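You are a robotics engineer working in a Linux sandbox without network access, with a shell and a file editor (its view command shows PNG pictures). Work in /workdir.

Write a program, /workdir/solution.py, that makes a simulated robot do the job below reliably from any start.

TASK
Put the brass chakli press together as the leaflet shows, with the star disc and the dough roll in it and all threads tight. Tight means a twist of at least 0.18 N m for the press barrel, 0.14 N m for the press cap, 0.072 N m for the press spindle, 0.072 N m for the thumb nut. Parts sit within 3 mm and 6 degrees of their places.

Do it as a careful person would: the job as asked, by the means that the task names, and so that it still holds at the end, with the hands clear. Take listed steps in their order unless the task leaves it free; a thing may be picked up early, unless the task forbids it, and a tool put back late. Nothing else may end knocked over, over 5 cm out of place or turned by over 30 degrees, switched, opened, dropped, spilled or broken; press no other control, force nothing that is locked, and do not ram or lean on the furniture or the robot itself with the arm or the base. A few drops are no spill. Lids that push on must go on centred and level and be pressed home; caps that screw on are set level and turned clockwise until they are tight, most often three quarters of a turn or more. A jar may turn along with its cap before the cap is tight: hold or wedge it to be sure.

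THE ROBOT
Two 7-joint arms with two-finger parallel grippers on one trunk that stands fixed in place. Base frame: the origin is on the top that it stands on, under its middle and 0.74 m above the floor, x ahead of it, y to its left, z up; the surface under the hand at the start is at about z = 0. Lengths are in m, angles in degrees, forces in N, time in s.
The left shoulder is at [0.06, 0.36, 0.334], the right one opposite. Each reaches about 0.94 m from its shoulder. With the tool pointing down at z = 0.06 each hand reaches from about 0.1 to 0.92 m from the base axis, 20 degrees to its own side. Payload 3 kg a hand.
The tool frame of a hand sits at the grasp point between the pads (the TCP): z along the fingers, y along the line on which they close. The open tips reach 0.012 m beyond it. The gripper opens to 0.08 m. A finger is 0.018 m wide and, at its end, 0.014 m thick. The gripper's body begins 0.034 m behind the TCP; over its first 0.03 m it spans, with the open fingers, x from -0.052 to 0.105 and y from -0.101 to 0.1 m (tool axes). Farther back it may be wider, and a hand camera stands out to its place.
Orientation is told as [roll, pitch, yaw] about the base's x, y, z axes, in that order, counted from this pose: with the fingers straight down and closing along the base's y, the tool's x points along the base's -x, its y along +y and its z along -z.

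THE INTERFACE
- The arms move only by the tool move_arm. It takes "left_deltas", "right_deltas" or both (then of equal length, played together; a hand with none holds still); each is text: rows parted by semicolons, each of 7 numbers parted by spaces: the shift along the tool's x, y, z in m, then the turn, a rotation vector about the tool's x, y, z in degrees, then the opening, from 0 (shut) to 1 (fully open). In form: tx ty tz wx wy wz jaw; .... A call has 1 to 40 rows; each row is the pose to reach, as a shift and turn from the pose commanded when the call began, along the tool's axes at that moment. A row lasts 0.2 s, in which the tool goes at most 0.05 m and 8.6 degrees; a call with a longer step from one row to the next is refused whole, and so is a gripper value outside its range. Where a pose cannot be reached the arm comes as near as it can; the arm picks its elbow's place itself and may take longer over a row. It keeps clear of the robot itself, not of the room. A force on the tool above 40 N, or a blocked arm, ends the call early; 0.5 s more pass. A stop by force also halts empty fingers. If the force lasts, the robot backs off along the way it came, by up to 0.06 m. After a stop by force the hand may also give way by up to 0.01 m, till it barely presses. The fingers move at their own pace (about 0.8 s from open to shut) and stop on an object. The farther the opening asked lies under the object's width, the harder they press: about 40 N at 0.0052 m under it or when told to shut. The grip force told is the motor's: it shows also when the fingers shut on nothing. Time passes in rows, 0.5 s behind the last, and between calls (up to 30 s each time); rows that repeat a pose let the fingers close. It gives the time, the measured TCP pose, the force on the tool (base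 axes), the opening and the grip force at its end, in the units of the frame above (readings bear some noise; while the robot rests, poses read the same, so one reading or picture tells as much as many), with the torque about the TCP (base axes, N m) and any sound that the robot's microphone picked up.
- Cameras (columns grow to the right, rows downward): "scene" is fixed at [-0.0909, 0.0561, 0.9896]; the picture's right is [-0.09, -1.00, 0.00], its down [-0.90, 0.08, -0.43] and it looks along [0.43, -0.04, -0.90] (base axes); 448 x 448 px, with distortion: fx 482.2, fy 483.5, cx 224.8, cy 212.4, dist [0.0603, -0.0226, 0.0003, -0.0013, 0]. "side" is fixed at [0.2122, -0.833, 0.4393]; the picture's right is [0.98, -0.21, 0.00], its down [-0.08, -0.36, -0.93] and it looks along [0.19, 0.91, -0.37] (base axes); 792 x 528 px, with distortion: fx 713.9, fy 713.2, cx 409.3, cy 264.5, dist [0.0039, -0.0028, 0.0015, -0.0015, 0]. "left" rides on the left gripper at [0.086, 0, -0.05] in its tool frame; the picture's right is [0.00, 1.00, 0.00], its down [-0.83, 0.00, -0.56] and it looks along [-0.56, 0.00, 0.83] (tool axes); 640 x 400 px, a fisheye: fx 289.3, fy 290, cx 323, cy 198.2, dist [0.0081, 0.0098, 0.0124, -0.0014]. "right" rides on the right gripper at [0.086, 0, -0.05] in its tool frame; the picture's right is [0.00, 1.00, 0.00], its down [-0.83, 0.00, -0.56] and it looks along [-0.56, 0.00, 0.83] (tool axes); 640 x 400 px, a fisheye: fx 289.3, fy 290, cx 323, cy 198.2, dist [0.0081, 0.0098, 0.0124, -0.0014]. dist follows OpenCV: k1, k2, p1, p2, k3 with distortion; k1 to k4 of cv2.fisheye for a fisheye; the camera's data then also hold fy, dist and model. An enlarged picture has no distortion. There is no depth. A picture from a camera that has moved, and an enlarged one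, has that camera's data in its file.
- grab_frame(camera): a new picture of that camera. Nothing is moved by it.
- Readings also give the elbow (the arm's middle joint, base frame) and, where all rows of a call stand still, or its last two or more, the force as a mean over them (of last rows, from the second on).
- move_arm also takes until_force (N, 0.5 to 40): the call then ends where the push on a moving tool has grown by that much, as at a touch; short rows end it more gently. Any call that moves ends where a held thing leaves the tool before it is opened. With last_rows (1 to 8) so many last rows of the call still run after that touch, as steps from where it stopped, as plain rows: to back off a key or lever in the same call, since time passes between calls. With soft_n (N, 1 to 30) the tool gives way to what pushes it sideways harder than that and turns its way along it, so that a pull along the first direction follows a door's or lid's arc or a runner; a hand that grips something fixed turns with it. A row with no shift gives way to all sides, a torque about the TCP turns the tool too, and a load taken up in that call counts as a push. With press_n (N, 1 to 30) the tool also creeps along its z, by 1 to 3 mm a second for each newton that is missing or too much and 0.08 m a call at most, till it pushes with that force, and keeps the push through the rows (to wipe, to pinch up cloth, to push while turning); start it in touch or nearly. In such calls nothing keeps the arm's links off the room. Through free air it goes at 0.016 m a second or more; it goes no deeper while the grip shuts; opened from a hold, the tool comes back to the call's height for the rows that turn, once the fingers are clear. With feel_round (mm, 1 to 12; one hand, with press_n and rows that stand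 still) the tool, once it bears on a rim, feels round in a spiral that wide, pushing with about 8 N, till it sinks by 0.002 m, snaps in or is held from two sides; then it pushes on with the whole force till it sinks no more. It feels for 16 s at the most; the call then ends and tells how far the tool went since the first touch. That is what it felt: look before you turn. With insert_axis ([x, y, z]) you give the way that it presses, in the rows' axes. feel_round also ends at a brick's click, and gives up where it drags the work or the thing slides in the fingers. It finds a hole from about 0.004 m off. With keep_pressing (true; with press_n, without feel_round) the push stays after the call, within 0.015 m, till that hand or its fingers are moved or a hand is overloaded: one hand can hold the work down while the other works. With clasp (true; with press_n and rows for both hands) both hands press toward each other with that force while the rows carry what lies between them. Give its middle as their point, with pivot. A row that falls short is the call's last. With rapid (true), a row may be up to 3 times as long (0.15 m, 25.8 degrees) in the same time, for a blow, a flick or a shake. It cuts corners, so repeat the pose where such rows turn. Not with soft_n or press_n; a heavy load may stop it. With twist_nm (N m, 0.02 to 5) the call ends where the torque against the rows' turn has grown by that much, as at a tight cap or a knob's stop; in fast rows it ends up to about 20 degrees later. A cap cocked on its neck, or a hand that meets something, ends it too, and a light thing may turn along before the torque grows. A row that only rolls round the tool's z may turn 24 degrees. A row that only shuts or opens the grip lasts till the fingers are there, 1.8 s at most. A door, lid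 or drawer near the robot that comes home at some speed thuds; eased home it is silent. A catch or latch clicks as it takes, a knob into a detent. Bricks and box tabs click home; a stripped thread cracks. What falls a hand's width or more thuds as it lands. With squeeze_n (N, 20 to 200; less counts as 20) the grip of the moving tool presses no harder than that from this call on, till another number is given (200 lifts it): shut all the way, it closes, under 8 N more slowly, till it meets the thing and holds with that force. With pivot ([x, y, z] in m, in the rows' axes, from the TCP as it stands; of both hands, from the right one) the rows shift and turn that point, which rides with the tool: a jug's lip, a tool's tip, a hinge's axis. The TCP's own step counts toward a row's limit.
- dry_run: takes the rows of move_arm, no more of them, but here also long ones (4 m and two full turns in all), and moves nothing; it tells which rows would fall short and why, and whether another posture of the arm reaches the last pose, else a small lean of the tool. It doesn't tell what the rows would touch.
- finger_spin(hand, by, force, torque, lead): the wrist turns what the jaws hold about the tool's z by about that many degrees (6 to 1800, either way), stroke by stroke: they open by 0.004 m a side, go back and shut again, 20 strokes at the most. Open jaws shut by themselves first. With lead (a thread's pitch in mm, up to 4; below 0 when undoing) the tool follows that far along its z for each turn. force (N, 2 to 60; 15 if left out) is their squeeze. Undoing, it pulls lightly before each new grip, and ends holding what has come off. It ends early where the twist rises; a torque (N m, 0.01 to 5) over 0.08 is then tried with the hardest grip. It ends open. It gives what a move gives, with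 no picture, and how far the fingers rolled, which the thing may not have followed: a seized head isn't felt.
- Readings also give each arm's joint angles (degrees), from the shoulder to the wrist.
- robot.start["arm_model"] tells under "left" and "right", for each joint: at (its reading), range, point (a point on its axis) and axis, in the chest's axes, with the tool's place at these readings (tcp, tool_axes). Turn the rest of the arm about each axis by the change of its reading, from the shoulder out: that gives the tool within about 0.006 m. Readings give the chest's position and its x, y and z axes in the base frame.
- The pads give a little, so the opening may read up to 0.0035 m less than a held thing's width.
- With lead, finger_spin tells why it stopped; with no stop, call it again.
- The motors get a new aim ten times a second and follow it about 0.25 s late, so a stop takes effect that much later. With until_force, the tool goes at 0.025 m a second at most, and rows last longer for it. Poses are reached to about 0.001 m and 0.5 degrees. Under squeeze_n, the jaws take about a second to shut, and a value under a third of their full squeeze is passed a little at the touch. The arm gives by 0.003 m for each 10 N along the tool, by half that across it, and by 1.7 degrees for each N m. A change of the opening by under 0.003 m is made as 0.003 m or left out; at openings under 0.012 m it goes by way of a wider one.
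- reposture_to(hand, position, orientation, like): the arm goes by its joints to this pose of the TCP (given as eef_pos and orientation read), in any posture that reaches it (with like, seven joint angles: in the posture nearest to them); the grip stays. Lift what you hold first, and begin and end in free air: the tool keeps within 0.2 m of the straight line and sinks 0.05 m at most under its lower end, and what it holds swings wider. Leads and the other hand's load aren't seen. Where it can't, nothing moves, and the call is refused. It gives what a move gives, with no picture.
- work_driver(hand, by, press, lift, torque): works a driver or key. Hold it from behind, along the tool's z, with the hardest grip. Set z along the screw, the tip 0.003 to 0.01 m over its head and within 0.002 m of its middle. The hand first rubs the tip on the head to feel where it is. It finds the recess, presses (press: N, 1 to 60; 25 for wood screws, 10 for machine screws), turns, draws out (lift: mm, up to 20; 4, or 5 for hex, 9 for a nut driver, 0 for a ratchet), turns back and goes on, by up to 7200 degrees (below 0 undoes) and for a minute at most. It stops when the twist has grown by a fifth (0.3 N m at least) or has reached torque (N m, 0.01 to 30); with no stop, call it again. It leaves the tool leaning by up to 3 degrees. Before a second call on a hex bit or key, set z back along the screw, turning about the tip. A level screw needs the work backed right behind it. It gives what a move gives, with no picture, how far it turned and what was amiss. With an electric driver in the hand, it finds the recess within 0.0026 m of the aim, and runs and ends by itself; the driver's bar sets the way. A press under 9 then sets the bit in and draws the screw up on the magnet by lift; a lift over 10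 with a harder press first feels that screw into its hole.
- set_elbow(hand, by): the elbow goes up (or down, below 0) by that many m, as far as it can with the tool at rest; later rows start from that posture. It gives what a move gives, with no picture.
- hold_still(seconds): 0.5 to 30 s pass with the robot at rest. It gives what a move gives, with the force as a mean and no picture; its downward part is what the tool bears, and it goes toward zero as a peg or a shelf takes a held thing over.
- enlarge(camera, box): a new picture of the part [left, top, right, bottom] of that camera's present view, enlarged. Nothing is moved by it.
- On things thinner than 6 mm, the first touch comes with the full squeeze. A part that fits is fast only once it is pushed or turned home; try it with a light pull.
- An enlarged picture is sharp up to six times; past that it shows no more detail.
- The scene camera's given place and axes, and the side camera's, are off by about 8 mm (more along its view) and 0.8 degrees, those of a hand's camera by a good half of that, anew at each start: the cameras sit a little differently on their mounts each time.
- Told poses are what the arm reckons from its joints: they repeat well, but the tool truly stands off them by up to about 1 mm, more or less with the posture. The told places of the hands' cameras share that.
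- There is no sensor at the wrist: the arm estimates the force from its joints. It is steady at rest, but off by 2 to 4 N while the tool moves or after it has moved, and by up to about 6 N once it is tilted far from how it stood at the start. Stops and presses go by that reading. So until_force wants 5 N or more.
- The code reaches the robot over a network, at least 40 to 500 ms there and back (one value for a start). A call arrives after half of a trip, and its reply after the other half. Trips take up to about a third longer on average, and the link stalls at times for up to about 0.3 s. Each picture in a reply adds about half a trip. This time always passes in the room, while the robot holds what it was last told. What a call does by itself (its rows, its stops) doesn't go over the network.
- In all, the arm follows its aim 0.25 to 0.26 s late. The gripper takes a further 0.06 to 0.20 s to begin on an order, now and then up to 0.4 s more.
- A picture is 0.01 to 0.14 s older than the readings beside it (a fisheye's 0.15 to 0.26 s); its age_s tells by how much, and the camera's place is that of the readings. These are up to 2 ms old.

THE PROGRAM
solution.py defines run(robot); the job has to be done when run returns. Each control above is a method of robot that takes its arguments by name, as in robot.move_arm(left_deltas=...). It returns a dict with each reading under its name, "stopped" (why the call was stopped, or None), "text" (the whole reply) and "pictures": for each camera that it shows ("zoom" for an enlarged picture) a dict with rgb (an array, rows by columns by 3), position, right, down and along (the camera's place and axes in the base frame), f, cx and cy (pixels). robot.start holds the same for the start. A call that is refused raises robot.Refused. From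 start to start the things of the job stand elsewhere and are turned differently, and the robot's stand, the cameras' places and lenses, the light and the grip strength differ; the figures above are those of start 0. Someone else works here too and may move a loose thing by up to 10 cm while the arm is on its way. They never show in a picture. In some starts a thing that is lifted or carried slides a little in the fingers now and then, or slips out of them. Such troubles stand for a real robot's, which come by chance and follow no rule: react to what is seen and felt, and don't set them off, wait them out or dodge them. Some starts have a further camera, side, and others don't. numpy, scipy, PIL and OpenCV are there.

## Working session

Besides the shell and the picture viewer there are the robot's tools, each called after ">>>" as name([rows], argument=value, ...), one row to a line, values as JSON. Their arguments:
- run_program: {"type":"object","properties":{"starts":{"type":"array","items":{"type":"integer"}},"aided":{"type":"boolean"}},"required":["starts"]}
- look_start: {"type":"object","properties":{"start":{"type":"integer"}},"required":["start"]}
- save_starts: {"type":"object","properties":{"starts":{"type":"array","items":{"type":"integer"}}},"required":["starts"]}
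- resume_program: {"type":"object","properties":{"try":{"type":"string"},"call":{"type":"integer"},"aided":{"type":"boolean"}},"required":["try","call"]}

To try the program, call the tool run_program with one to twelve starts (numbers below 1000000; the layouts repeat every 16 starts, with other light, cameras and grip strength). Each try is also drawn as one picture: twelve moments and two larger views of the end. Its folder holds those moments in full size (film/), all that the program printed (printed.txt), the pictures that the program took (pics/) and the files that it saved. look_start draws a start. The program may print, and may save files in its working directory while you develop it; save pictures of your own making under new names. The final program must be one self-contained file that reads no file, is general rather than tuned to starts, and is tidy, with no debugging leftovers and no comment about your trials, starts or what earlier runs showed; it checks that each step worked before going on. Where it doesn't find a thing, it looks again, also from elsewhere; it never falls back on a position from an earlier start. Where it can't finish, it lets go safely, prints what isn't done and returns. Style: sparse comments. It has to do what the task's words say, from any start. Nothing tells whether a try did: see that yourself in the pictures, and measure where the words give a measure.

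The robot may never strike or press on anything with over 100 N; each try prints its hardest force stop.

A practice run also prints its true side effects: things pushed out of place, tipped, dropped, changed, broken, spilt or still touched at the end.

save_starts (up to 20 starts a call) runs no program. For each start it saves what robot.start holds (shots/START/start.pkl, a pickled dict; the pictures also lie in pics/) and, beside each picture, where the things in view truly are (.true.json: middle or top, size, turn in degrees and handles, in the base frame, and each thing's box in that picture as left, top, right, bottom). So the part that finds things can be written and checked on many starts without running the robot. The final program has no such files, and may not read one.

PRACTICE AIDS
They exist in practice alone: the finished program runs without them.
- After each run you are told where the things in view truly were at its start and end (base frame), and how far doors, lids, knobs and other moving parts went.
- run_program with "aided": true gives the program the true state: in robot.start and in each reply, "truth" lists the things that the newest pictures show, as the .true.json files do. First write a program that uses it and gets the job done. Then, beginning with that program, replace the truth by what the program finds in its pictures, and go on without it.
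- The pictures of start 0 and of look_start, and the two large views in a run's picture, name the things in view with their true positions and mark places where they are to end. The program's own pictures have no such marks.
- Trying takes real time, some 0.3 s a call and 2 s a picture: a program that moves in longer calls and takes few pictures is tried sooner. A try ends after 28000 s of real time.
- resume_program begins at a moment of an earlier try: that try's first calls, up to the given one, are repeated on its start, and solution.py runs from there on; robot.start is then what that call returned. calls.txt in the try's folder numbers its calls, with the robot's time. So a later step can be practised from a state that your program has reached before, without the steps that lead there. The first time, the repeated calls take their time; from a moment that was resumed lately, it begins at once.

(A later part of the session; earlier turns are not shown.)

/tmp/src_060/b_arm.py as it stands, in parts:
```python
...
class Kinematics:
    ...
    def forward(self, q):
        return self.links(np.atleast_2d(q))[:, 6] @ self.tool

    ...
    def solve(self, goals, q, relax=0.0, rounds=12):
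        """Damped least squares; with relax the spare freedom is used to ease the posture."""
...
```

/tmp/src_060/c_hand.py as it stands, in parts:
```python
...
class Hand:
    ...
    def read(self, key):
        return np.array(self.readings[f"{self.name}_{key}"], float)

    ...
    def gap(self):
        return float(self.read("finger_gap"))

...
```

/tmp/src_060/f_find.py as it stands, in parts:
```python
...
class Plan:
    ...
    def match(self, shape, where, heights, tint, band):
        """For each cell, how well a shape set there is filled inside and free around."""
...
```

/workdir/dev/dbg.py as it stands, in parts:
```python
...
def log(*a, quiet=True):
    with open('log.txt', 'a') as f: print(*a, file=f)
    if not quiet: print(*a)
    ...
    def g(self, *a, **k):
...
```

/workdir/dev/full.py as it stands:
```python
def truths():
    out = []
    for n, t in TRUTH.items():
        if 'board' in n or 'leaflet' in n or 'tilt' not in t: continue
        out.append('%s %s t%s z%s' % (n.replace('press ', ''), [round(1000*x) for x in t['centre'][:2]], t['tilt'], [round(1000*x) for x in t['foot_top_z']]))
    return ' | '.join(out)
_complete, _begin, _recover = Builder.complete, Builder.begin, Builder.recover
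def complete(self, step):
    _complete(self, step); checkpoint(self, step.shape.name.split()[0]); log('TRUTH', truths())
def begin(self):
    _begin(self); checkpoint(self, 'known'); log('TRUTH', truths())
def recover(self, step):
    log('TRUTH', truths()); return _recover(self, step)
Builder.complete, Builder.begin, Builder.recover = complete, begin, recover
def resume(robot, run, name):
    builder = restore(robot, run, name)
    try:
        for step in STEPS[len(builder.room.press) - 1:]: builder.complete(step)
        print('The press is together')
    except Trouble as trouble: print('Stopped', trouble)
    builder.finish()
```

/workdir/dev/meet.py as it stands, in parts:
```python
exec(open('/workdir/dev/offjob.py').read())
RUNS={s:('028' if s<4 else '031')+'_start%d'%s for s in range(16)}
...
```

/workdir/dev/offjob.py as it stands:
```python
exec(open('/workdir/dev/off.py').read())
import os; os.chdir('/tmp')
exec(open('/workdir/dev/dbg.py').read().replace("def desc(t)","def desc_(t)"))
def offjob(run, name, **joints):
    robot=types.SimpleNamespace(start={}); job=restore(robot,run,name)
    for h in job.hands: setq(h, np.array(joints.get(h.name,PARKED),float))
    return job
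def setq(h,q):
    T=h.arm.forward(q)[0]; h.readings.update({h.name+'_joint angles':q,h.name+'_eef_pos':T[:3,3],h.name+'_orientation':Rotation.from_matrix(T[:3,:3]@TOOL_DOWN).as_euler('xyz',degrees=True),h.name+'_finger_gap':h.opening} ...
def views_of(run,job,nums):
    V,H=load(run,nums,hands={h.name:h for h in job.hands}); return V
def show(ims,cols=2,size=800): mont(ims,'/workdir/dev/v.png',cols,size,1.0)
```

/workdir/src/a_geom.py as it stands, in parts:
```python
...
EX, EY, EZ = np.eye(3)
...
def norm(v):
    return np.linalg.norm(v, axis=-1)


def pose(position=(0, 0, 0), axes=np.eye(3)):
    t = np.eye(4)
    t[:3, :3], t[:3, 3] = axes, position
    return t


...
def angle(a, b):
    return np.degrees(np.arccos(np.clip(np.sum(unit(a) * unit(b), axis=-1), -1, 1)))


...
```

View /workdir/dev/v.png

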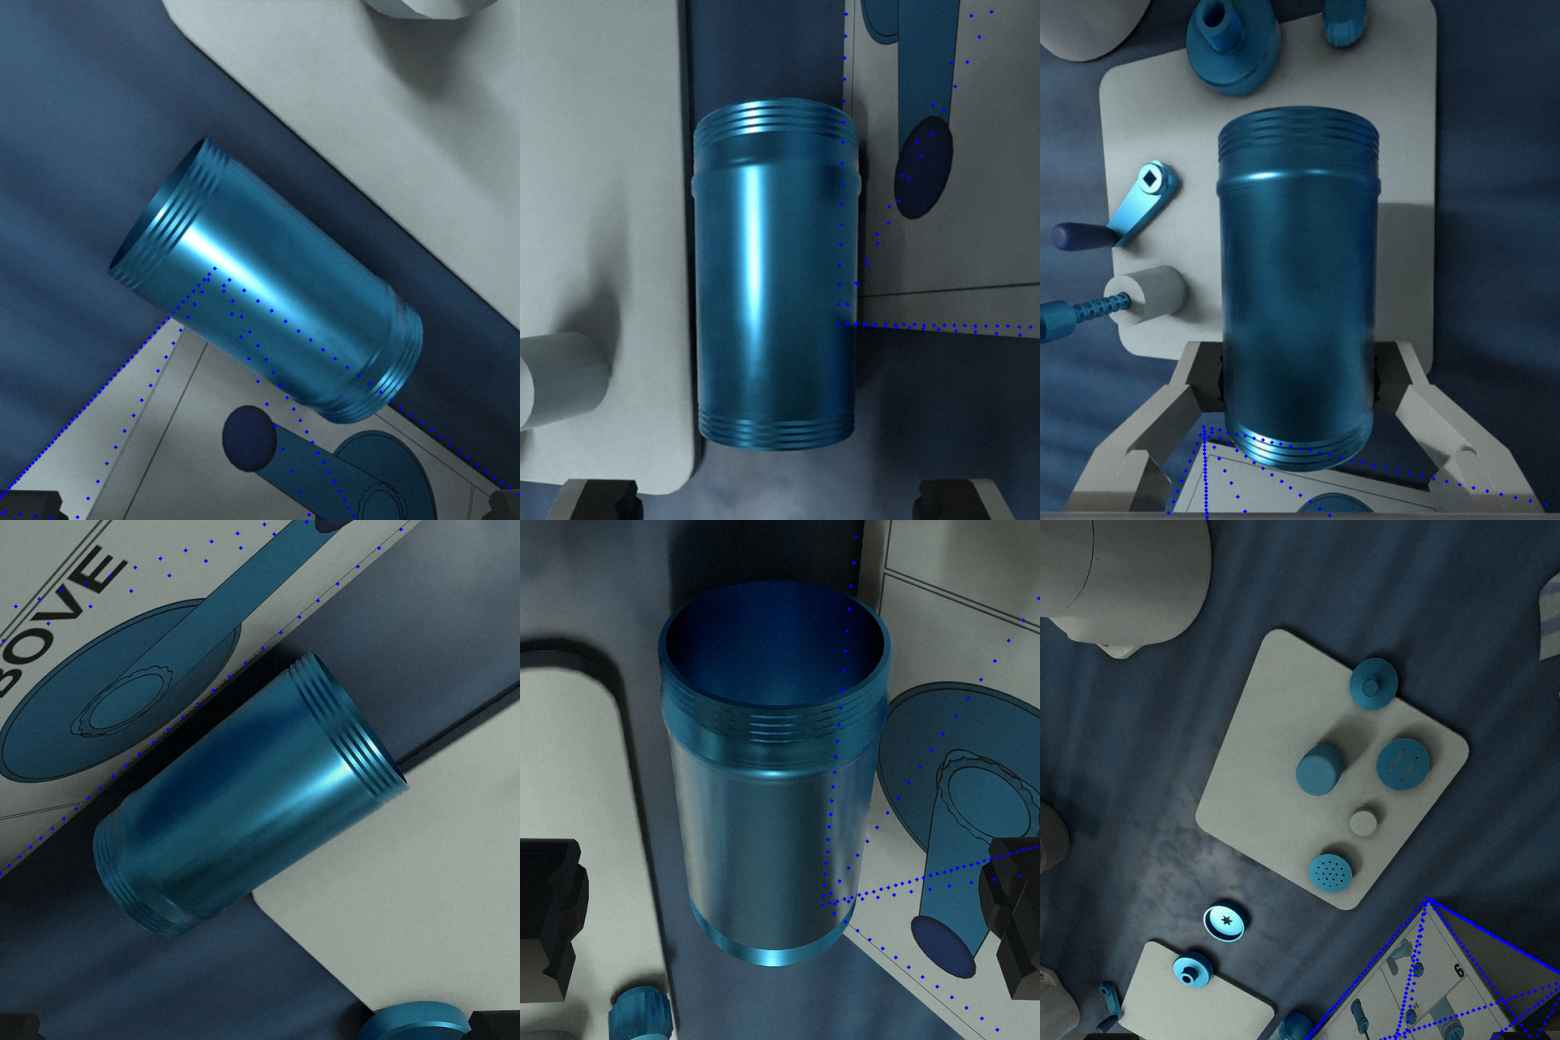

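View /workdir/start0/pics/000_side.png

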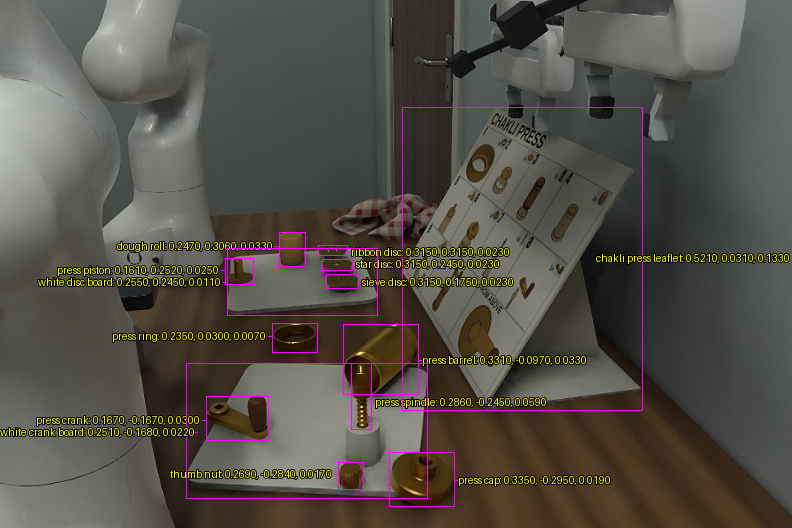

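```bash
cd /workdir && n=$(grep -n "REFUSED" runs/060_start13/log.txt | head -1 | cut -d: -f1); sed -n "$((n-62)),$((n+30))p" runs/060_start13/log.txt | cut -c1-270 | sed 's/  */ /g; s/F\[[^]]*\]//; s/gap[0-9.]* g[0-9.]*//'; cat src/b_arm.py | sed -n 1,107p
```

```text
 fit(measure_load) cap foot [-0.1 0.1 26.8] lean 179.7 axis [ 0.006 0.002 -1. ] head 60.4 q 0.83
 fit(measure_load) cap foot [-0.1 0.1 26.8] lean 179.7 axis [ 0.005 0.002 -1. ] head 60.4 q 0.83
 fit(measure_load) cap foot [-0.1 0.1 26.8] lean 179.7 axis [ 0.005 0.002 -1. ] head 60.4 q 0.83
 fit(measure_load) cap foot [-0.1 0.1 26.8] lean 179.7 axis [ 0.006 0.002 -1. ] head 60.4 q 0.83
<< measure_load 0.2s cap foot [-0.1 0.1 26.8] lean 179.7 axis [ 0.006 0.002 -1. ] head 60.4 q 0.83
>> locate_press 
<< locate_press 0.0s press foot [288.2 31.7 0.1] lean 0.0 axis [-0. -0. 1.] head 1.0 q 0.76
<< aim 0.6s 
>> come_down left cap
>> wind_for left 
 #352 reposture_to -> l t573.0 p[0.2879, 0.032, 0.2059] o[0.4, -0.1, 13.6]  Tz0.05  q[55, -13, 0, 154, 0, 39, 69] 
<< wind_for 0.1s 
 #353 move_arm 14 rows to -0.0002 -0.0009 0.0671 0.28 0.42 0 0 {'until_force': 8.0} -> l t576.4 p[0.2879, 0.0313, 0.139] o[0.1, -0.1, 13.9]  Tz0.07  q[54, -3, 1, 156, 0, 26, 69] 
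 #354 move_arm 4 rows to -0.0003 0.0001 0.0062 -0.02 0.41 0.3 0 {'until_force': 8.0} -> l t577.8 p[0.2888, 0.0316, 0.133] o[0.1, 0.4, 13.9]  Tz-0.14  q[54, -2, 1, 156, 1, 26, 68] 
 #355 move_arm 3 rows to 0.0004 0.0001 0.0032 -0.02 -0.09 0.3 0 {'until_force': 8.0} -> l t579.0 p[0.2885, 0.0316, 0.1298] o[0.1, 0.4, 13.4]  Tz-0.07  q[54, -1, 1, 156, 1, 25, 68] 
 #356 hold_still {'seconds': 0.5} -> l t580.2 p[0.2885, 0.0316, 0.1298] o[0.1, 0.4, 13.4]  Tz-0.06  q[54, -1, 1, 156, 1, 25, 68] 
 #357 view 73
 fit(come_down) press foot [288.2 32. 0.1] lean 0.0 axis [0. 0. 1.] head 1.0 q 0.69
>> measure_load left 
 fit(measure_load) cap foot [-0. 0.1 29.3] lean 179.7 axis [ 0.006 0.002 -1. ] head 60.4 q 0.61
 fit(measure_load) cap foot [-0. 0.1 29.3] lean 179.7 axis [ 0.006 0.002 -1. ] head 60.4 q 0.61
 fit(measure_load) cap foot [-0. 0.1 29.3] lean 179.7 axis [ 0.006 0.002 -1. ] head 60.4 q 0.61
 fit(measure_load) cap foot [-2.1 0.3 40.9] lean 179.6 axis [ 0.006 0.002 -1. ] head 60.4 q 0.15
<< measure_load 0.1s cap foot [-0. 0.1 29.3] lean 179.7 axis [ 0.006 0.002 -1. ] head 60.4 q 0.61
 #358 move_arm 2 rows to 0.0001 0 0.0025 -0.02 -0.08 -0 0 {'until_force': 6.0} -> l t581.5 p[0.2877, 0.0315, 0.1271] o[0.1, 0.4, 13.4]  Tz-0.04  q[54, 0, 1, 156, 1, 24, 68] 
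<< come_down 0.3s 
>> set_on left cap
 #359 move_arm 1 rows to -0.0002 -0 0.0038 -0.02 -0.08 -0 0 {'until_force': 6.0} -> l t582.4 p[0.2883, 0.0316, 0.1236] o[0.1, 0.4, 13.4]  Tz0.06  q[54, 0, 1, 156, 1, 24, 68] 
 #360 move_arm 4 rows to -0.0001 -0 0.0063 -0.02 -0.08 -0 0 {'until_force': 6.0} -> l t583.9 p[0.2879, 0.0316, 0.1189] o[0.1, 0.4, 13.4]  Tz-0.04  q[54, 1, 1, 156, 1, 23, 68] STOP in row 4 (left hand): the force on the tool changed by 
<< set_on 0.0s 
>> start_thread left cap
 #361 move_arm 32 rows to -0.0005 -0.0003 -0 0.84 0.21 -120 0 {'press_n': 12, 'soft_n': 2} -> l t590.9 p[0.2879, 0.0318, 0.117] o[0.3, -0.4, 133.2]  Tz0.02  q[43, 1, 12, 156, 0, 23, -172] 
 #362 move_arm 1 rows to 0 0 0 0 0 0 0.58 -> l t593.0 p[0.2879, 0.0319, 0.117] o[0.2, -0.4, 133.2]  Tz-0.04  q[43, 1, 12, 156, 0, 23, -172] 
 #363 move_arm 3 rows to 0 0 -0.0308 0 0 0 0.58 -> l t594.2 p[0.2866, 0.0331, 0.143] o[0.7, -0.6, 133.2]  Tz-0.03  q[43, -4, 13, 156, 3, 28, -174] 
<< start_thread 0.0s 
>> screw left cap 
 #364 move_arm 12 rows to 0 0 0 0 0 110.7 0.58 -> l t597.2 p[0.2874, 0.0332, 0.1429] o[0.3, 0.7, 22.9]  Tz-0.07  q[29, -4, 27, 156, 5, 28, 74] 
 #365 move_arm 6 rows to -0.0005 -0.0019 0.0282 0.3 -0.7 -0 0.58 {'until_force': 10} -> l t599.1 p[0.2883, 0.0315, 0.1145] o[0.3, 0.3, 22.5]  Tz0.09  q[28, 2, 26, 156, -2, 22, 79] 
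 #366 move_arm 1 rows to 0 0 0 0 0 0 0 -> l t600.3 p[0.2882, 0.0316, 0.1144] o[0.1, -0.2, 22.5]  Tz0.10  q[28, 2, 26, 156, -3, 22, 80] 
 #367 move_arm 14 rows to 0 0 0 -0 -0 -120 0 {'press_n': 12, 'soft_n': 2} -> l t604.2 p[0.2874, 0.0322, 0.1128] o[0.2, 0.4, 142.7]  Tz0.13  q[14, 3, 40, 157, -4, 21, -159] 
 #368 move_arm 1 rows to 0 0 0 0 0 0 0.58 -> l t605.9 p[0.2874, 0.0323, 0.1127] o[0.2, 0.3, 142.7]  Tz0.12  q[14, 3, 40, 157, -4, 21, -159] 
 #369 move_arm 3 rows to 0 0 -0.0308 0 0 0 0.58 -> l t607.1 p[0.2866, 0.0336, 0.1402] o[0.2, 0.4, 142.7]  Tz0.01  q[15, -4, 42, 157, 7, 26, -167] 
 #370 move_arm 11 rows to 0 0 0 0 0 118.1 0.58 -> l t610.1 p[0.2863, 0.0338, 0.14] o[-0.4, -0.1, 24.7]  Tz-0.12  q[-12, -9, 71, 157, 19, 27, 66] 
 #371 move_arm 6 rows to -0.0003 -0.0017 0.0267 -0.4 0.1 -0 0.58 {'until_force': 10} -> l t611.9 p[0.2879, 0.0323, 0.1129] o[0.2, 0.0, 24.5]  Tz-0.04  q[-17, 7, 69, 156, -16, 23, 91] 
 #372 move_arm 1 rows to 0 0 0 0 0 0 0 -> l t613.1 p[0.288, 0.0321, 0.113] o[0.2, 0.0, 24.5]  Tz-0.04  q[-17, 7, 69, 156, -16, 23, 91] 
 #373 move_arm 12 rows to 0 0 0 -0 -0 -170 0 {'press_n': 12, 'soft_n': 2} -> l t616.5 p[0.2872, 0.0342, 0.1115] o[-0.5, 0.0, -165.5]  Tz-0.19  q[-36, 37, 82, 151, -63, 43, -67] 
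 #374 move_arm 1 rows to 0 0 0 0 0 0 0.59 -> l t617.9 p[0.2872, 0.0345, 0.1115] o[-0.4, 0.0, -165.5]  Tz-0.21  q[-36, 37, 82, 151, -63, 42, -67] 
 #375 move_arm 3 rows to 0 0 -0.0308 0 0 0 0.59 -> l t619.1 p[0.2867, 0.0358, 0.1381] o[-0.4, 0.0, -165.4]  Tz0.10  q[-43, 38, 90, 152, -59, 46, -70] 
 #376 move_arm 7 rows to 0 0 0 -0 -0 -144.5 0.59 -> l t621.1 p[0.2879, 0.0345, 0.1379] o[0.5, 0.4, -20.4]  Tz-0.13  q[-51, 10, 102, 156, -21, 29, 50] 
 #377 move_arm 6 rows to 0.0004 -0.0008 0.0259 0.5 -0.4 -0 0.59 {'until_force': 10} -> l t622.9 p[0.2868, 0.0352, 0.1126] o[0.1, 0.3, -20.9]  Tz0.10  q[-22, 7, 73, 156, -18, 23, 47] 
 #378 move_arm 1 rows to 0 0 0 0 0 0 0 -> l t624.6 p[0.2868, 0.0349, 0.1127] o[0.0, 0.2, -20.9]  Tz0.13  q[-22, 7, 73, 156, -18, 23, 47] 
 #379 move_arm 14 rows to 0 0 0 -0 -0 -120 0 {'press_n': 12, 'soft_n': 2} -> l t628.5 p[0.2841, 0.033, 0.1123] o[-0.1, 0.5, 99.4]  Tz-0.17  q[-38, 47, 83, 151, -71, 50, -158] 
 #380 move_arm 1 rows to 0 0 0 0 0 0 0.59 -> l t630.2 p[0.284, 0.0332, 0.1122] o[-0.1, 0.5, 99.2]  Tz-0.04  q[-38, 47, 83, 151, -71, 50, -158] 
 #381 move_arm 3 rows to 0 0 -0.0308 0 0 0 0.59 -> l t631.4 p[0.2834, 0.0344, 0.1393] o[-0.1, 0.6, 99.2]  Tz-0.17  q[-43, 47, 90, 152, -66, 52, -160] 
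<< screw 0.1s 
<< put_on 2.4s 
>> back_off left
 #382 move_arm 1 rows to 0 0 0 0 0 0 0.74 -> l t632.4 p[0.2835, 0.0344, 0.1392] o[-0.1, 0.5, 99.2]  Tz-0.17  q[-43, 47, 90, 152, -66, 52, -160] 
 #383 move_arm 4 rows to 0 0 -0.06 0 0 0 0.74 -> l t633.9 p[0.2831, 0.0349, 0.1992] o[0.0, 0.6, 99.3]  Tz-0.07  q[-51, 50, 103, 151, -58, 61, -164] 
<< back_off 0.0s 
>> examine left cap
 #384 reposture_to -> l t635.6 p[0.2834, 0.0354, 0.2491] o[-0.1, 0.6, 99.2]  Tz-0.02  q[-56, 50, 113, 150, -50, 65, -168] 
 #385 reposture_to REFUSED reposture_to was refused: it found no way there; nothing moved like [ -42. -14. 81. 167. -70. 28. -125.] now l t635.6 p[0.2834, 0.0354, 0.2491] o[-0.1, 0.6, 99.2]  Tz-0.02  q[-56, 50, 113, 150, -50, 65,
 #386 reposture_to -> l t637.4 p[0.2964, 0.1122, 0.1144] o[-19.7, -9.8, 115.1]  Tz-0.02  q[-48, 20, 96, 158, -62, 49, -145] 
 #387 reposture_to REFUSED reposture_to was refused: it found no way there; nothing moved like [ -42. -14. 81. 167. -70. 28. -125.] now l t637.4 p[0.2964, 0.1122, 0.1144] o[-19.7, -9.8, 115.1]  Tz-0.02  q[-48, 20, 96, 158, -62, 4
 #388 reposture_to REFUSED reposture_to was refused: it found no way there; nothing moved like [ -45. 3. 89. 163. -66. 39. -135.] now l t637.4 p[0.2964, 0.1122, 0.1144] o[-19.7, -9.8, 115.1]  Tz-0.02  q[-48, 20, 96, 158, -62, 4
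<< examine TROUBLE reposture_to was refused: it found no way there; nothing moved
TRUTH ring [284, 34] t0 z[0, 14] | star disc [284, 33] t0 z[3, 5] | dough roll [283, 34] t0 z[5, 55] | piston [283, 34] t0 z[55, 88] | crank [331, -285] t0 z[8, 51] | barrel [284, 34] t0 z[5, 95] | cap [284, 34] t0 z[85, 112] | spindle [383, -239] t0 z[8, 110] | thumb n
>> recover cap
>> back_off left
 #389 move_arm 1 rows to 0 0 0 0 0 0 0.89 -> l t638.7 p[0.2964, 0.1121, 0.1144] o[-19.7, -9.8, 115.0]  Tz-0.03  q[-48, 20, 96, 158, -62, 49, -145] 
 #390 move_arm 4 rows to 0 0 -0.06 0 0 0 0.89 -> l t640.1 p[0.2825, 0.0947, 0.1701] o[-19.7, -9.6, 114.9]  Tz-0.08  q[-57, 31, 112, 157, -58, 63, -146] 
<< back_off 0.0s 
>> survey left
 #391 reposture_to -> l t642.7 p[0.4199, 0.217, 0.3041] o[-45.9, 24.2, -150.6]  Tz-0.05  q[-19, -7, 57, 131, -29, 91, -96] 
 #392 reposture_to -> l t645.1 p[0.2608, 0.2869, 0.6729] o[-0.1, -0.2, -64.7]  Tz0.02  q[20, -45, 0, 105, 0, 120, -45] 
 #393 reposture_to -> l t646.9 p[0.3595, 0.3291, 0.3928] o[-14.7, 5.9, -64.7]  Tz0.14  q[3, -36, 1, 142, 3, 90, -61] 
 #394 hold_still {'seconds': 0.5} -> l t648.1 p[0.3594, 0.329, 0.3931] o[-14.6, 5.9, -64.7]  Tz0.12  q[3, -36, 1, 142, 3, 90, -61] 
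 #395 view 74
 #396 reposture_to -> l t650.8 p[0.4207, 0.2011, 0.388] o[-10.5, 1.8, -152.9]  Tz-0.08  q[17, -25, 9, 134, -4, 77, -127] 
 #397 hold_still {'seconds': 0.5} -> l t652.0 p[0.4206, 0.2013, 0.3881] o[-10.4, 1.8, -152.8]  Tz-0.10  q[17, -25, 9, 134, -4, 77, -127] 
 #398 view 75
 #399 reposture_to -> l t654.1 p[0.2391, 0.0837, 0.3842] o[-21.6, 12.1, 142.9]  Tz-0.04  q[51, -44, 16, 151, -14, 71, -147] 
 #400 hold_still {'seconds': 0.5} -> l t655.2 p[0.2396, 0.0837, 0.3841] o[-21.5, 12.0, 143.1]  Tz-0.03  q[51, -44, 16, 151, -14, 71, -147] 
 #401 view 76
<< survey 0.5s 
>> survey right
 #402 reposture_to -> l t658.7 p[0.2612, 0.2872, 0.6723] o[0.1, 0.0, -65.0]  Tz0.03  q[20, -45, 0, 105, 0, 120, -45] 
 #403 reposture_to -> r t660.7 p[0.3455, -0.3304, 0.3727] o[13.7, 4.1, 64.0]  Tz0.20  q[8, -40, -4, 147, 1, 87, -58] 
 #404 hold_still {'seconds': 0.5} -> r t662.1 p[0.3456, -0.3304, 0.3731] o[13.6, 4.1, 64.0]  Tz0.19  q[8, -40, -4, 147, 1, 87, -58] 
 #405 view 77
 #406 reposture_to -> r t664.8 p[0.4332, -0.2023, 0.385] o[11.3, 0.2, 153.0]  Tz0.02  q[20, -22, 5, 132, -5, 78, -127] 
 #407 hold_still {'seconds': 0.5} -> r t665.9 p[0.4331, -0.2024, 0.3853] o[11.3, 0.3, 152.8]  Tz0.01  q[20, -22, 5, 132, -5, 78, -126] 


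# ---------------------------------------------------------------- the arm

class Kinematics:
    """One arm, from the model that the robot tells. Works on stacks of postures (degrees)."""

    def __init__(self, model, chest):
        self.zero = np.array(model["at"])
        self.low, self.high = np.array(model["range"]).T
        self.axes = unit(np.array(model["axis"]) @ chest[:3, :3].T)
        self.points = apply(chest, model["point"])
        tool_axes = Rotation.from_matrix(np.array(model["tool_axes"]).T).as_matrix()
        self.tool = chest @ pose(model["tcp"], tool_axes)
        self.cross = np.array([np.cross(np.eye(3), a) for a in self.axes])
        self.shoulder = self.points[1]
        self.column = np.array([(*self.shoulder[:2], z, 0.078) for z in np.arange(0.0, 0.36, 0.04)])
        self.easy = np.array([0.0, 0.0, 0.0, 125.0, 0.0, 55.0, -45.0])
        self.weights = np.array([0.5, 0.6, 1.0, 0.3, 1.0, 0.6, 0.15])
        self.link_of, self.centres, self.radii = self._link_balls()

    def _link_balls(self):
        shoulder, upper, elbow, wrist = self.points[1:5]
        forearm = self.axes[4] * np.sign(self.axes[4] @ (wrist - elbow))
        balls = [(0, shoulder + s * self.axes[1], 0.055) for s in (-0.075, 0.075)]
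        balls += [(2, shoulder + s * (upper - shoulder), 0.065) for s in (0.4, 0.7, 1.0)]
        balls += [(3, elbow + s * self.axes[3], 0.06) for s in (-0.05, 0.05)]
        balls += [(4, wrist - s * forearm, 0.06) for s in (0.38, 0.3, 0.22)]
        balls += [(4, wrist - s * forearm - d * np.sign(shoulder[1]) * self.axes[5], 0.05)
                  for s in (0.14, 0.07, 0.0) for d in (0.0, 0.07)]
        balls += [(5, apply(self.tool, (0, 0, -z)), 0.05) for z in (0.145, 0.19, 0.24)]
        balls += [(5, (wrist + apply(self.tool, (0, 0, -0.207))) / 2, 0.055)]
        return tuple(np.array(column) for column in zip(*balls))

    def links(self, q):
        moved, out = np.tile(np.eye(4), (len(q), 1, 1)), []
        for k, a in enumerate(np.radians(q - self.zero).T):
            r = (np.eye(3) + np.sin(a)[:, None, None] * self.cross[k]
                 + (1 - np.cos(a))[:, None, None] * (self.cross[k] @ self.cross[k]))
            step = np.zeros_like(moved)
            step[:, :3, :3], step[:, :3, 3], step[:, 3, 3] = r, self.points[k] - r @ self.points[k], 1
            moved = moved @ step
            out.append(moved)
        return np.stack(out, axis=1)

    def forward(self, q):
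        return self.links(np.atleast_2d(q))[:, 6] @ self.tool

    def balls(self, q):
        links = self.links(np.atleast_2d(q))[:, self.link_of]
        return np.einsum("nkij,kj->nki", links[..., :3, :3], self.centres) + links[..., :3, 3]

    def margin(self, q):
        return np.minimum(q - self.low, self.high - q)

    def strain(self, q):
        near_limit = np.maximum(0, 1 - self.margin(q) / 25)
        return np.sum(self.weights * ((q - self.easy) / 90) ** 2 + 4 * near_limit ** 2, axis=-1)

    def solve(self, goals, q, relax=0.0, rounds=12):
        """Damped least squares; with relax the spare freedom is used to ease the posture."""
        q = np.array(q, float)
        for k in range(rounds + 1):
            links = self.links(q)
            tool = links[:, 6] @ self.tool
            miss = np.hstack([goals[:, :3, 3] - tool[:, :3, 3],
                              0.3 * rotvec(goals[:, :3, :3] @ tool[:, :3, :3].transpose(0, 2, 1))])
            if k == rounds:
                return q, norm(miss) < 0.5 * MM
            axes = np.einsum("nkij,kj->nki", links[..., :3, :3], self.axes)
            points = np.einsum("nkij,kj->nki", links[..., :3, :3], self.points) + links[..., :3, 3]
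            jac = np.concatenate([np.cross(axes, tool[:, None, :3, 3] - points), 0.3 * axes], axis=2)
            pull = np.zeros_like(q)
            if np.any(relax) and k < rounds - 5:
                slope = (2 * self.weights * (q - self.easy) / 90 ** 2
                         + 8 / 25 * np.maximum(0, 1 - (self.high - q) / 25)
                         - 8 / 25 * np.maximum(0, 1 - (q - self.low) / 25))
                pull = -np.reshape(relax, (-1, 1)) * np.clip(8 * slope, -0.12, 0.12)
            miss = miss - np.einsum("nki,nk->ni", jac, pull)
            gram = jac.transpose(0, 2, 1) @ jac + 2e-4 * np.eye(6)
            step = pull + (jac @ np.linalg.solve(gram, miss[..., None]))[..., 0]
            step /= np.maximum(1, np.abs(step).max(axis=1, keepdims=True) / 0.45)
            q = np.clip(q + np.degrees(step), self.low + 1, self.high - 1)

    def postures(self, goals):
        """For each goal several postures (goal, choice, joint) and their strain, inf where it fails."""
        goals = np.asarray(goals)
        toward = goals[:, :3, 3] - 0.15 * goals[:, :3, 2] - self.shoulder
        bearing = np.degrees(np.arctan2(toward[:, 1], toward[:, 0])) * np.sign(self.axes[0, 2])
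        kinds = [(0, 0, 0, 0), (-50, -30, 60, 50), (50, -30, -60, -50), (20, 20, -20, 90), (-20, 20, 20, -90),
                 (-25, 45, 45, -45), (25, 45, -45, 45)]
        relax = np.tile([1, 1, 1, 1, 1, 0, 0], len(goals))
        seeds = np.tile(self.easy, (len(goals), len(kinds), 1))
        seeds[:, :, [0, 1, 2, 4]] = kinds
        seeds[:, :, 0] += bearing[:, None]
        seeds, goals = seeds.reshape(-1, 7), np.repeat(goals, len(kinds), axis=0)
        for rounds in (6, 34):
            local = self.forward(seeds)[:, :3, :3].transpose(0, 2, 1) @ goals[:, :3, :3]
            roll = np.degrees(np.arctan2(local[:, 1, 0] - local[:, 0, 1], local[:, 0, 0] + local[:, 1, 1]))
            seeds[:, 6] = self.easy[6] + wrap(seeds[:, 6] + roll * self.roll_sign - self.easy[6])
            seeds, reached = self.solve(goals, seeds, relax, rounds)
        strain = np.where(reached & (self.margin(seeds).min(axis=1) > 3), self.strain(seeds), np.inf)
        return seeds.reshape(-1, len(kinds), 7), strain.reshape(-1, len(kinds))

    @property
    def roll_sign(self):
        return np.sign(self.axes[6] @ self.tool[:3, 2])
```

```bash
cd /workdir && cat > /tmp/drift.py <<'EOF'
import re,sys,os
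for run in sys.argv[1:]:
    out=[];cur=None
    for line in open('/workdir/runs/%s/log.txt'%run):
        if line.startswith('>> start_thread'): cur=[line.split()[2][0]+' '+line.split()[-1],[]]; out.append(cur)
        if line.startswith('>> examine'): cur=None
        m=re.match(r'\s+#(\d+) (\w+).* -> (\w) t.*gap([\d.]+) .*q\[([^\]]*)\]',line)
        if m and cur: cur[1].append([float(x) for x in m[5].split(',')])
    print(run,' | '.join('%s q3 %d->%d (%d..%d) q4 %d'%(n,q[0][2],q[-1][2],min(x[2] for x in q),max(x[2] for x in q),q[0][3]) for n,q in out if q))
EOF
python3 /tmp/drift.py $(ls runs | grep "^0\(5[3-9]\|60\)_")
```

```text
053_start11 l barrel q3 51->91 (19..91) q4 151 | l cap q3 31->99 (22..99) q4 154 | l spindle q3 -13->24 (-13..44) q4 153 | l nut q3 -20->15 (-20..43) q4 151
053_start4 l barrel q3 41->96 (15..96) q4 155 | l cap q3 14->108 (14..108) q4 157 | l spindle q3 -20->18 (-20..40) q4 154 | l nut q3 -26->8 (-26..38) q4 152
053_start5 r barrel q3 -13->-18 (-18..26) q4 146 | l cap q3 19->106 (18..106) q4 156 | l spindle q3 -19->16 (-19..39) q4 156 | l nut q3 -24->6 (-24..37) q4 152
053_start9 r barrel q3 -13->36 (-13..39) q4 145 | l cap q3 10->42 (10..50) q4 158 | l spindle q3 -19->16 (-19..39) q4 158 | l nut q3 -30->6 (-30..39) q4 155
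054_start4 
054_start5 
055_start10 r barrel q3 -3->-17 (-17..25) q4 154 | l cap q3 49->38 (23..70) q4 148
055_start2 r barrel q3 -14->-19 (-19..27) q4 146 | r cap q3 0->-10 (-10..26) q4 146 | l spindle q3 -21->14 (-21..39) q4 156 | r nut q3 45->25 (16..46) q4 145
055_start7 r barrel q3 -27->16 (-27..16) q4 147
055_start8 l barrel q3 54->91 (22..91) q4 151 | l cap q3 32->98 (21..98) q4 153 | l spindle q3 -18->28 (-18..46) q4 152 | l nut q3 -16->17 (-16..43) q4 151
056_start10 
056_start12 r barrel q3 -8->-61 (-61..17) q4 146 | l cap q3 13->140 (13..140) q4 158 | l spindle q3 -33->22 (-33..66) q4 158 | l nut q3 -37->11 (-37..55) q4 157
056_start6 r barrel q3 -16->-52 (-52..13) q4 142 | r cap q3 -5->-39 (-39..15) q4 142 | r spindle q3 19->8 (8..21) q4 141 | r nut q3 26->16 (11..26) q4 141
056_start7 r barrel q3 -14->-50 (-50..11) q4 147 | l cap q3 14->140 (14..140) q4 156 | l spindle q3 -22->31 (-22..76) q4 155 | l nut q3 -24->20 (-24..63) q4 155
057_start12 
058_start12 r barrel q3 -9->-43 (-43..18) q4 146 | l cap q3 15->139 (15..145) q4 157
059_start0 r barrel q3 -9->-48 (-48..15) q4 150 | l cap q3 4->54 (4..95) q4 161
059_start1 r barrel q3 -21->-31 (-31..16) q4 129 | r cap q3 -21->-29 (-29..11) q4 130
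059_start11 l barrel q3 50->96 (30..96) q4 151 | l cap q3 30->141 (30..144) q4 154
059_start12 r barrel q3 -9->-42 (-42..17) q4 147 | l cap q3 14->102 (14..103) q4 157
059_start13 r barrel q3 -10->-50 (-50..16) q4 147 | l cap q3 14->103 (14..103) q4 156
059_start14 l barrel q3 59->82 (26..82) q4 136 | l cap q3 56->89 (28..89) q4 139
059_start15 r barrel q3 -8->-40 (-40..18) q4 146 | l cap q3 16->140 (16..141) q4 156
059_start26 l barrel q3 53->92 (26..92) q4 146 | l cap q3 49->97 (38..97) q4 149
059_start6 r barrel q3 -16->-39 (-39..14) q4 142 | r cap q3 -2->-21 (-21..20) q4 142
059_start8 l barrel q3 49->95 (31..95) q4 151 | l cap q3 33->140 (33..144) q4 153
060_start0 r barrel q3 -1->-52 (-52..15) q4 151 | l cap q3 2->49 (2..94) q4 161
060_start1 r barrel q3 -21->-29 (-29..18) q4 129 | r cap q3 -18->-25 (-25..15) q4 128
060_start11 l barrel q3 50->95 (30..95) q4 151 | l cap q3 31->141 (31..145) q4 153
060_start12 r barrel q3 -9->-43 (-43..16) q4 146 | l cap q3 14->139 (14..139) q4 157
060_start13 r barrel q3 -8->-44 (-44..18) q4 146 | l cap q3 12->103 (12..103) q4 156
060_start14 l barrel q3 60->82 (26..82) q4 136 | l cap q3 57->88 (28..88) q4 139
060_start15 r barrel q3 -8->-42 (-42..17) q4 147 | l cap q3 12->141 (12..141) q4 157
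060_start9 r barrel q3 -16->-55 (-55..11) q4 146 | l cap q3 13->135 (13..135) q4 157
```

```bash
cd /workdir && cat > /tmp/drift2.py <<'EOF'
exec(open('/workdir/dev/offjob.py').read())
import re,sys
for run in sys.argv[1:]:
    try: job=offjob(run,'known')
    except Exception: continue
    out=[];state=None;q=None
    for line in open('/workdir/runs/%s/log.txt'%run):
        m=re.match(r'\s+#(\d+) (\w+).* -> (\w) t.*gap([\d.]+) .*q\[([^\]]*)\]',line)
        if m: q=np.array([float(x) for x in m[5].split(',')]); h=job.hands['lr'.index(m[3])]
        if line.startswith('<< wind_for'): stance=q
        if line.startswith('>> start_thread'): name=line.split()[-1]
        if line.startswith('<< start_thread') and 'TROUBLE' not in line:
            T=h.arm.forward(q)[0]; goal=pose(T[:3,3],h.arm.forward(stance)[0][:3,:3]); g,ok=h.arm.solve(goal[None],stance[None]); g=g[0]
            P=h.arm.forward(np.linspace(q,g,21)); d=(P[:,:3,3]-T[:3,3])*1000
            out.append('%s %s dq %d side %.1f sink %.1f tilt %.1f w%d %s'%(h.name[0],name,abs(g-q)[:6].max(),norm(d[:,:2]).max(),-d[:,2].min(),angle(P[:,:3,2],-EZ).max(),(g[6]-h.arm.easy[6])*h.arm.roll_sign,'' if ok[0] else 'FAIL'))
    print(run,' | '.join(out))
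print(h.arm.low,h.arm.high, job.hands[0].arm.low, job.hands[0].arm.high)
EOF
python3 /tmp/drift2.py $(ls runs | grep "^0\(5[3-9]\|60\)_")
```

```text
053_start11 l barrel dq 46 side 6.3 sink 10.5 tilt 1.9 w-120  | l cap dq 20 side 0.2 sink 0.4 tilt 0.5 w-118  | l spindle dq 12 side 0.2 sink -0.0 tilt 1.2 w-113  | l nut dq 18 side 0.5 sink 0.0 tilt 1.6 w-113 
053_start4 l barrel dq 44 side 2.5 sink 4.2 tilt 1.4 w-115  | l cap dq 12 side 0.1 sink 0.0 tilt 1.0 w-117  | l spindle dq 18 side 0.4 sink 0.0 tilt 0.5 w-114  | l nut dq 23 side 0.7 sink -0.0 tilt 1.1 w-114 
053_start5 r barrel dq 36 side 2.4 sink 4.5 tilt 1.3 w-102  | l cap dq 13 side 0.1 sink 0.0 tilt 1.0 w-116  | l spindle dq 18 side 0.5 sink -0.0 tilt 1.1 w-114  | l nut dq 23 side 0.6 sink 0.0 tilt 1.8 w-114 
053_start9 r barrel dq 37 side 2.7 sink 4.9 tilt 1.0 w-101  | l cap dq 10 side 0.0 sink 0.0 tilt 0.3 w-115  | l spindle dq 16 side 0.9 sink -0.0 tilt 3.6 w-114  | l nut dq 25 side 0.7 sink -0.0 tilt 0.5 w-113 
055_start10 r barrel dq 30 side 0.8 sink 1.8 tilt 1.6 w-100  | l cap dq 34 side 2.2 sink 4.4 tilt 3.3 w-121 
055_start2 r barrel dq 41 side 3.1 sink 5.8 tilt 1.5 w-101  | r cap dq 21 side 0.4 sink 0.9 tilt 0.5 w-109  | l spindle dq 19 side 0.7 sink 0.0 tilt 1.7 w-114  | r nut dq 13 side 0.3 sink -0.0 tilt 0.3 w-111 
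055_start7 r barrel dq 48 side 4.2 sink 7.6 tilt 3.9 w-106 
055_start8 l barrel dq 49 side 8.1 sink 12.9 tilt 2.2 w-120  | l cap dq 22 side 0.4 sink 0.7 tilt 1.3 w-117  | l spindle dq 17 side 0.5 sink -0.0 tilt 1.1 w-115  | l nut dq 15 side 0.1 sink 0.0 tilt 1.1 w-114 
056_start10 
056_start12 r barrel dq 34 side 1.5 sink 2.9 tilt 1.2 w-104  | l cap dq 13 side 0.1 sink 0.0 tilt 0.4 w-114  | l spindle dq 23 side 0.8 sink 0.0 tilt 0.8 w-114  | l nut dq 26 side 0.7 sink -0.0 tilt 1.4 w-115 
056_start6 r barrel dq 40 side 2.5 sink 5.3 tilt 0.9 w-107  | r cap dq 30 side 0.8 sink 2.2 tilt 0.8 w-110  | r spindle dq 1 side 0.1 sink 0.0 tilt 1.4 w-112  | r nut dq 3 side 0.1 sink 0.0 tilt 0.6 w-114 
056_start7 r barrel dq 35 side 1.6 sink 2.9 tilt 1.5 w-107  | l cap dq 15 side 0.2 sink 0.0 tilt 0.2 w-113  | l spindle dq 18 side 0.3 sink 0.0 tilt 0.6 w-113  | l nut dq 22 side 0.5 sink 0.0 tilt 1.2 w-115 
060_start0 r barrel dq 29 side 0.4 sink 0.8 tilt 0.8 w-106  | l cap dq 1 side 0.0 sink -0.0 tilt 1.0 w-113 
060_start1 r barrel dq 44 side 6.4 sink 13.3 tilt 2.1 w-107  | r cap dq 34 side 3.0 sink 7.0 tilt 1.3 w-111 
060_start11 l barrel dq 54 side 4.3 sink 7.9 tilt 1.3 w-117  | l cap dq 22 side 0.1 sink 0.0 tilt 0.8 w-114 
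060_start12 r barrel dq 35 side 1.6 sink 3.0 tilt 0.9 w-104  | l cap dq 14 side 0.1 sink 0.0 tilt 0.9 w-115 
060_start13 r barrel dq 35 side 1.5 sink 2.9 tilt 0.9 w-105  | l cap dq 12 side 0.2 sink 0.0 tilt 0.5 w-114 
060_start14 l barrel dq 45 side 18.8 sink 29.8 tilt 4.8 w-123  | l cap dq 46 side 8.7 sink 18.2 tilt 2.7 w-118 
060_start15 r barrel dq 38 side 1.8 sink 3.6 tilt 1.4 w-103  | l cap dq 10 side 0.1 sink -0.0 tilt 2.3 w-114 
060_start9 r barrel dq 40 side 2.0 sink 3.7 tilt 1.1 w-105  | l cap dq 13 side 0.2 sink 0.0 tilt 0.9 w-115 
[-164.  -99. -164.    6. -164.  -33. -209.] [164.  99. 164. 174. 164. 179. 119.] [-164.  -99. -164.    6. -164.  -33. -209.] [164.  99. 164. 174. 164. 179. 119.]
```

```bash
cd /workdir && cat /tmp/mock.py; cat dev/angles.py; cat dev/tight.sh; cat dev/rel.py
```

```text
exec(open('/workdir/dev/offjob.py').read())
exec(open('/workdir/dev/full.py').read())
job=offjob('056_start12','cap'); h=job.busy
import types
class Mock:
    class Refused(Exception): pass
    def reply(self,**k): return dict(job.hands[0].readings, text='', truth=[], **k)
    def hold_still(self,seconds): return self.reply()
    def grab_frame(self,camera): return {'text':'','stopped':None}
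    def reposture_to(self,hand,position,orientation,like):
        H=job.hands[HANDS.index(hand)]; setq(H,np.array(like)); return self.reply()
    def move_arm(self,**a):
        for H in job.hands:
            if H.name+'_deltas' in a:
                v=[float(x) for x in a[H.name+'_deltas'].split(';')[-1].split()]
                T=H.tool@twist(np.r_[v[:3],np.radians(v[3:6])]); q,ok=H.arm.solve(T[None],H.joints[None],rounds=40); assert ok[0]
                setq(H,q[0]); H.readings[H.name+'_finger_gap']=max(v[6]*0.08,0.057)
        return dict(self.reply(),stopped='twist' if 'twist_nm' in a else None)
R=job.hands[0].readings
for H in job.hands:
    H.robot=Mock()
    R.update({H.name+'_'+k:v for k,v in dict(contact_force=[0,0,0],wrist_torque=[0,0,0],grip_force=30).items()})
R.update(time=0.0,stopped=None)
q,c=job.room.postures(h,[[pointing_down(job.axis(0.18),y)] for y in range(0,360,30)]); setq(h,q[c.argmin(),0])
src=open('/workdir/dev/x_lock.py').read().replace("b = Builder(robot); b.begin()","b = job").replace("for step in STEPS[:5]: b.complete(step)","")
os.getcwd=lambda:'/x/060_start12'
exec(src); REF.update(barrel=0,cap=0); run(None)
import pickle,re,sys,glob
HOST={'barrel':('press barrel','press ring'),'cap':('press cap','press barrel'),'spindle':('press spindle','press cap'),'thumb':('thumb nut','press spindle')}
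def angles(run):
    cur=None; last=None; out=[]; before=None
    for l in open('runs/%s/log.txt'%run):
        m=re.match(r'\s+#\d+ view (\d+)',l)
        if m: last=int(m[1])
        m=re.match(r'>> set_on \w+ (\w+)',l)
        if m: cur=m[1]; before=last
        if cur and l.startswith('<< examine'):
            T0,T1=(pickle.load(open('runs/%s/v%03d.pkl'%(run,n),'rb'))['truth'] for n in (before,last))
            a,b=HOST[cur]
            if a in T0 and a in T1:
                rel=lambda T:T[a]['yaw']-T[b]['yaw']
                out.append('%s %d (ring turned %d)'%(cur,(rel(T0)-rel(T1))%360,(T0['press ring']['yaw']-T1['press ring']['yaw'])%360))
            cur=None
    return out
for run in sys.argv[1:]:
    try: print(run,angles(run))
    except Exception as e: print(run,'--',repr(e)[:60])
#!/bin/bash
# tight.sh RUN from to : pressing calls only
sed -n "/$2/,/$3/p" /workdir/runs/$1/log.txt | grep "press_n\|^TRUTH\|<< examine" | sed -E "s/^ *#([0-9]+) move_arm ([0-9]+) rows.*'press_n': ([0-9]+).* p\[([^]]*)\] o\[([^]]*)\] F\[([^]]*)\] Tz([-0-9.]+) gap([0-9.]+) g([0-9.]+) q\[[^]]*\] *(STOP)?.*/\1 r\2 P\3 p \4 o \5 F \6 T \7 \8 g\9/; s/\| (crank|thumb nut|sieve disc|ribbon disc) [^|]*//g" | cut -c1-250
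import pickle,sys,glob,os,re
for run in sys.argv[1:]:
    out=[]; last=None; ref={}
    for l in open('runs/%s/log.txt'%run):
        m=re.match(r'\s+#\d+ view (\d+)',l)
        if m: last=int(m[1])
        m=re.match(r'>> set_on \w+ (\w+)',l)
        P={'barrel':('press barrel','press ring'),'cap':('press cap','press barrel'),'spindle':('press spindle','press cap'),'thumb':('thumb nut','press spindle')}
        if m or l.startswith('CHECKPOINT'):
            T=pickle.load(open('runs/%s/v%03d.pkl'%(run,last),'rb'))['truth']
            rel=lambda k:T[P[k][0]]['yaw']-T[P[k][1]]['yaw']
            if m: ref[m[1]]=rel(m[1])
            elif ref: out.append('%s: %s'%(l.split()[1],' '.join('%s %d'%(k[:2],(v-rel(k))%360) for k,v in ref.items())))
    print(run,' | '.join(out))
```

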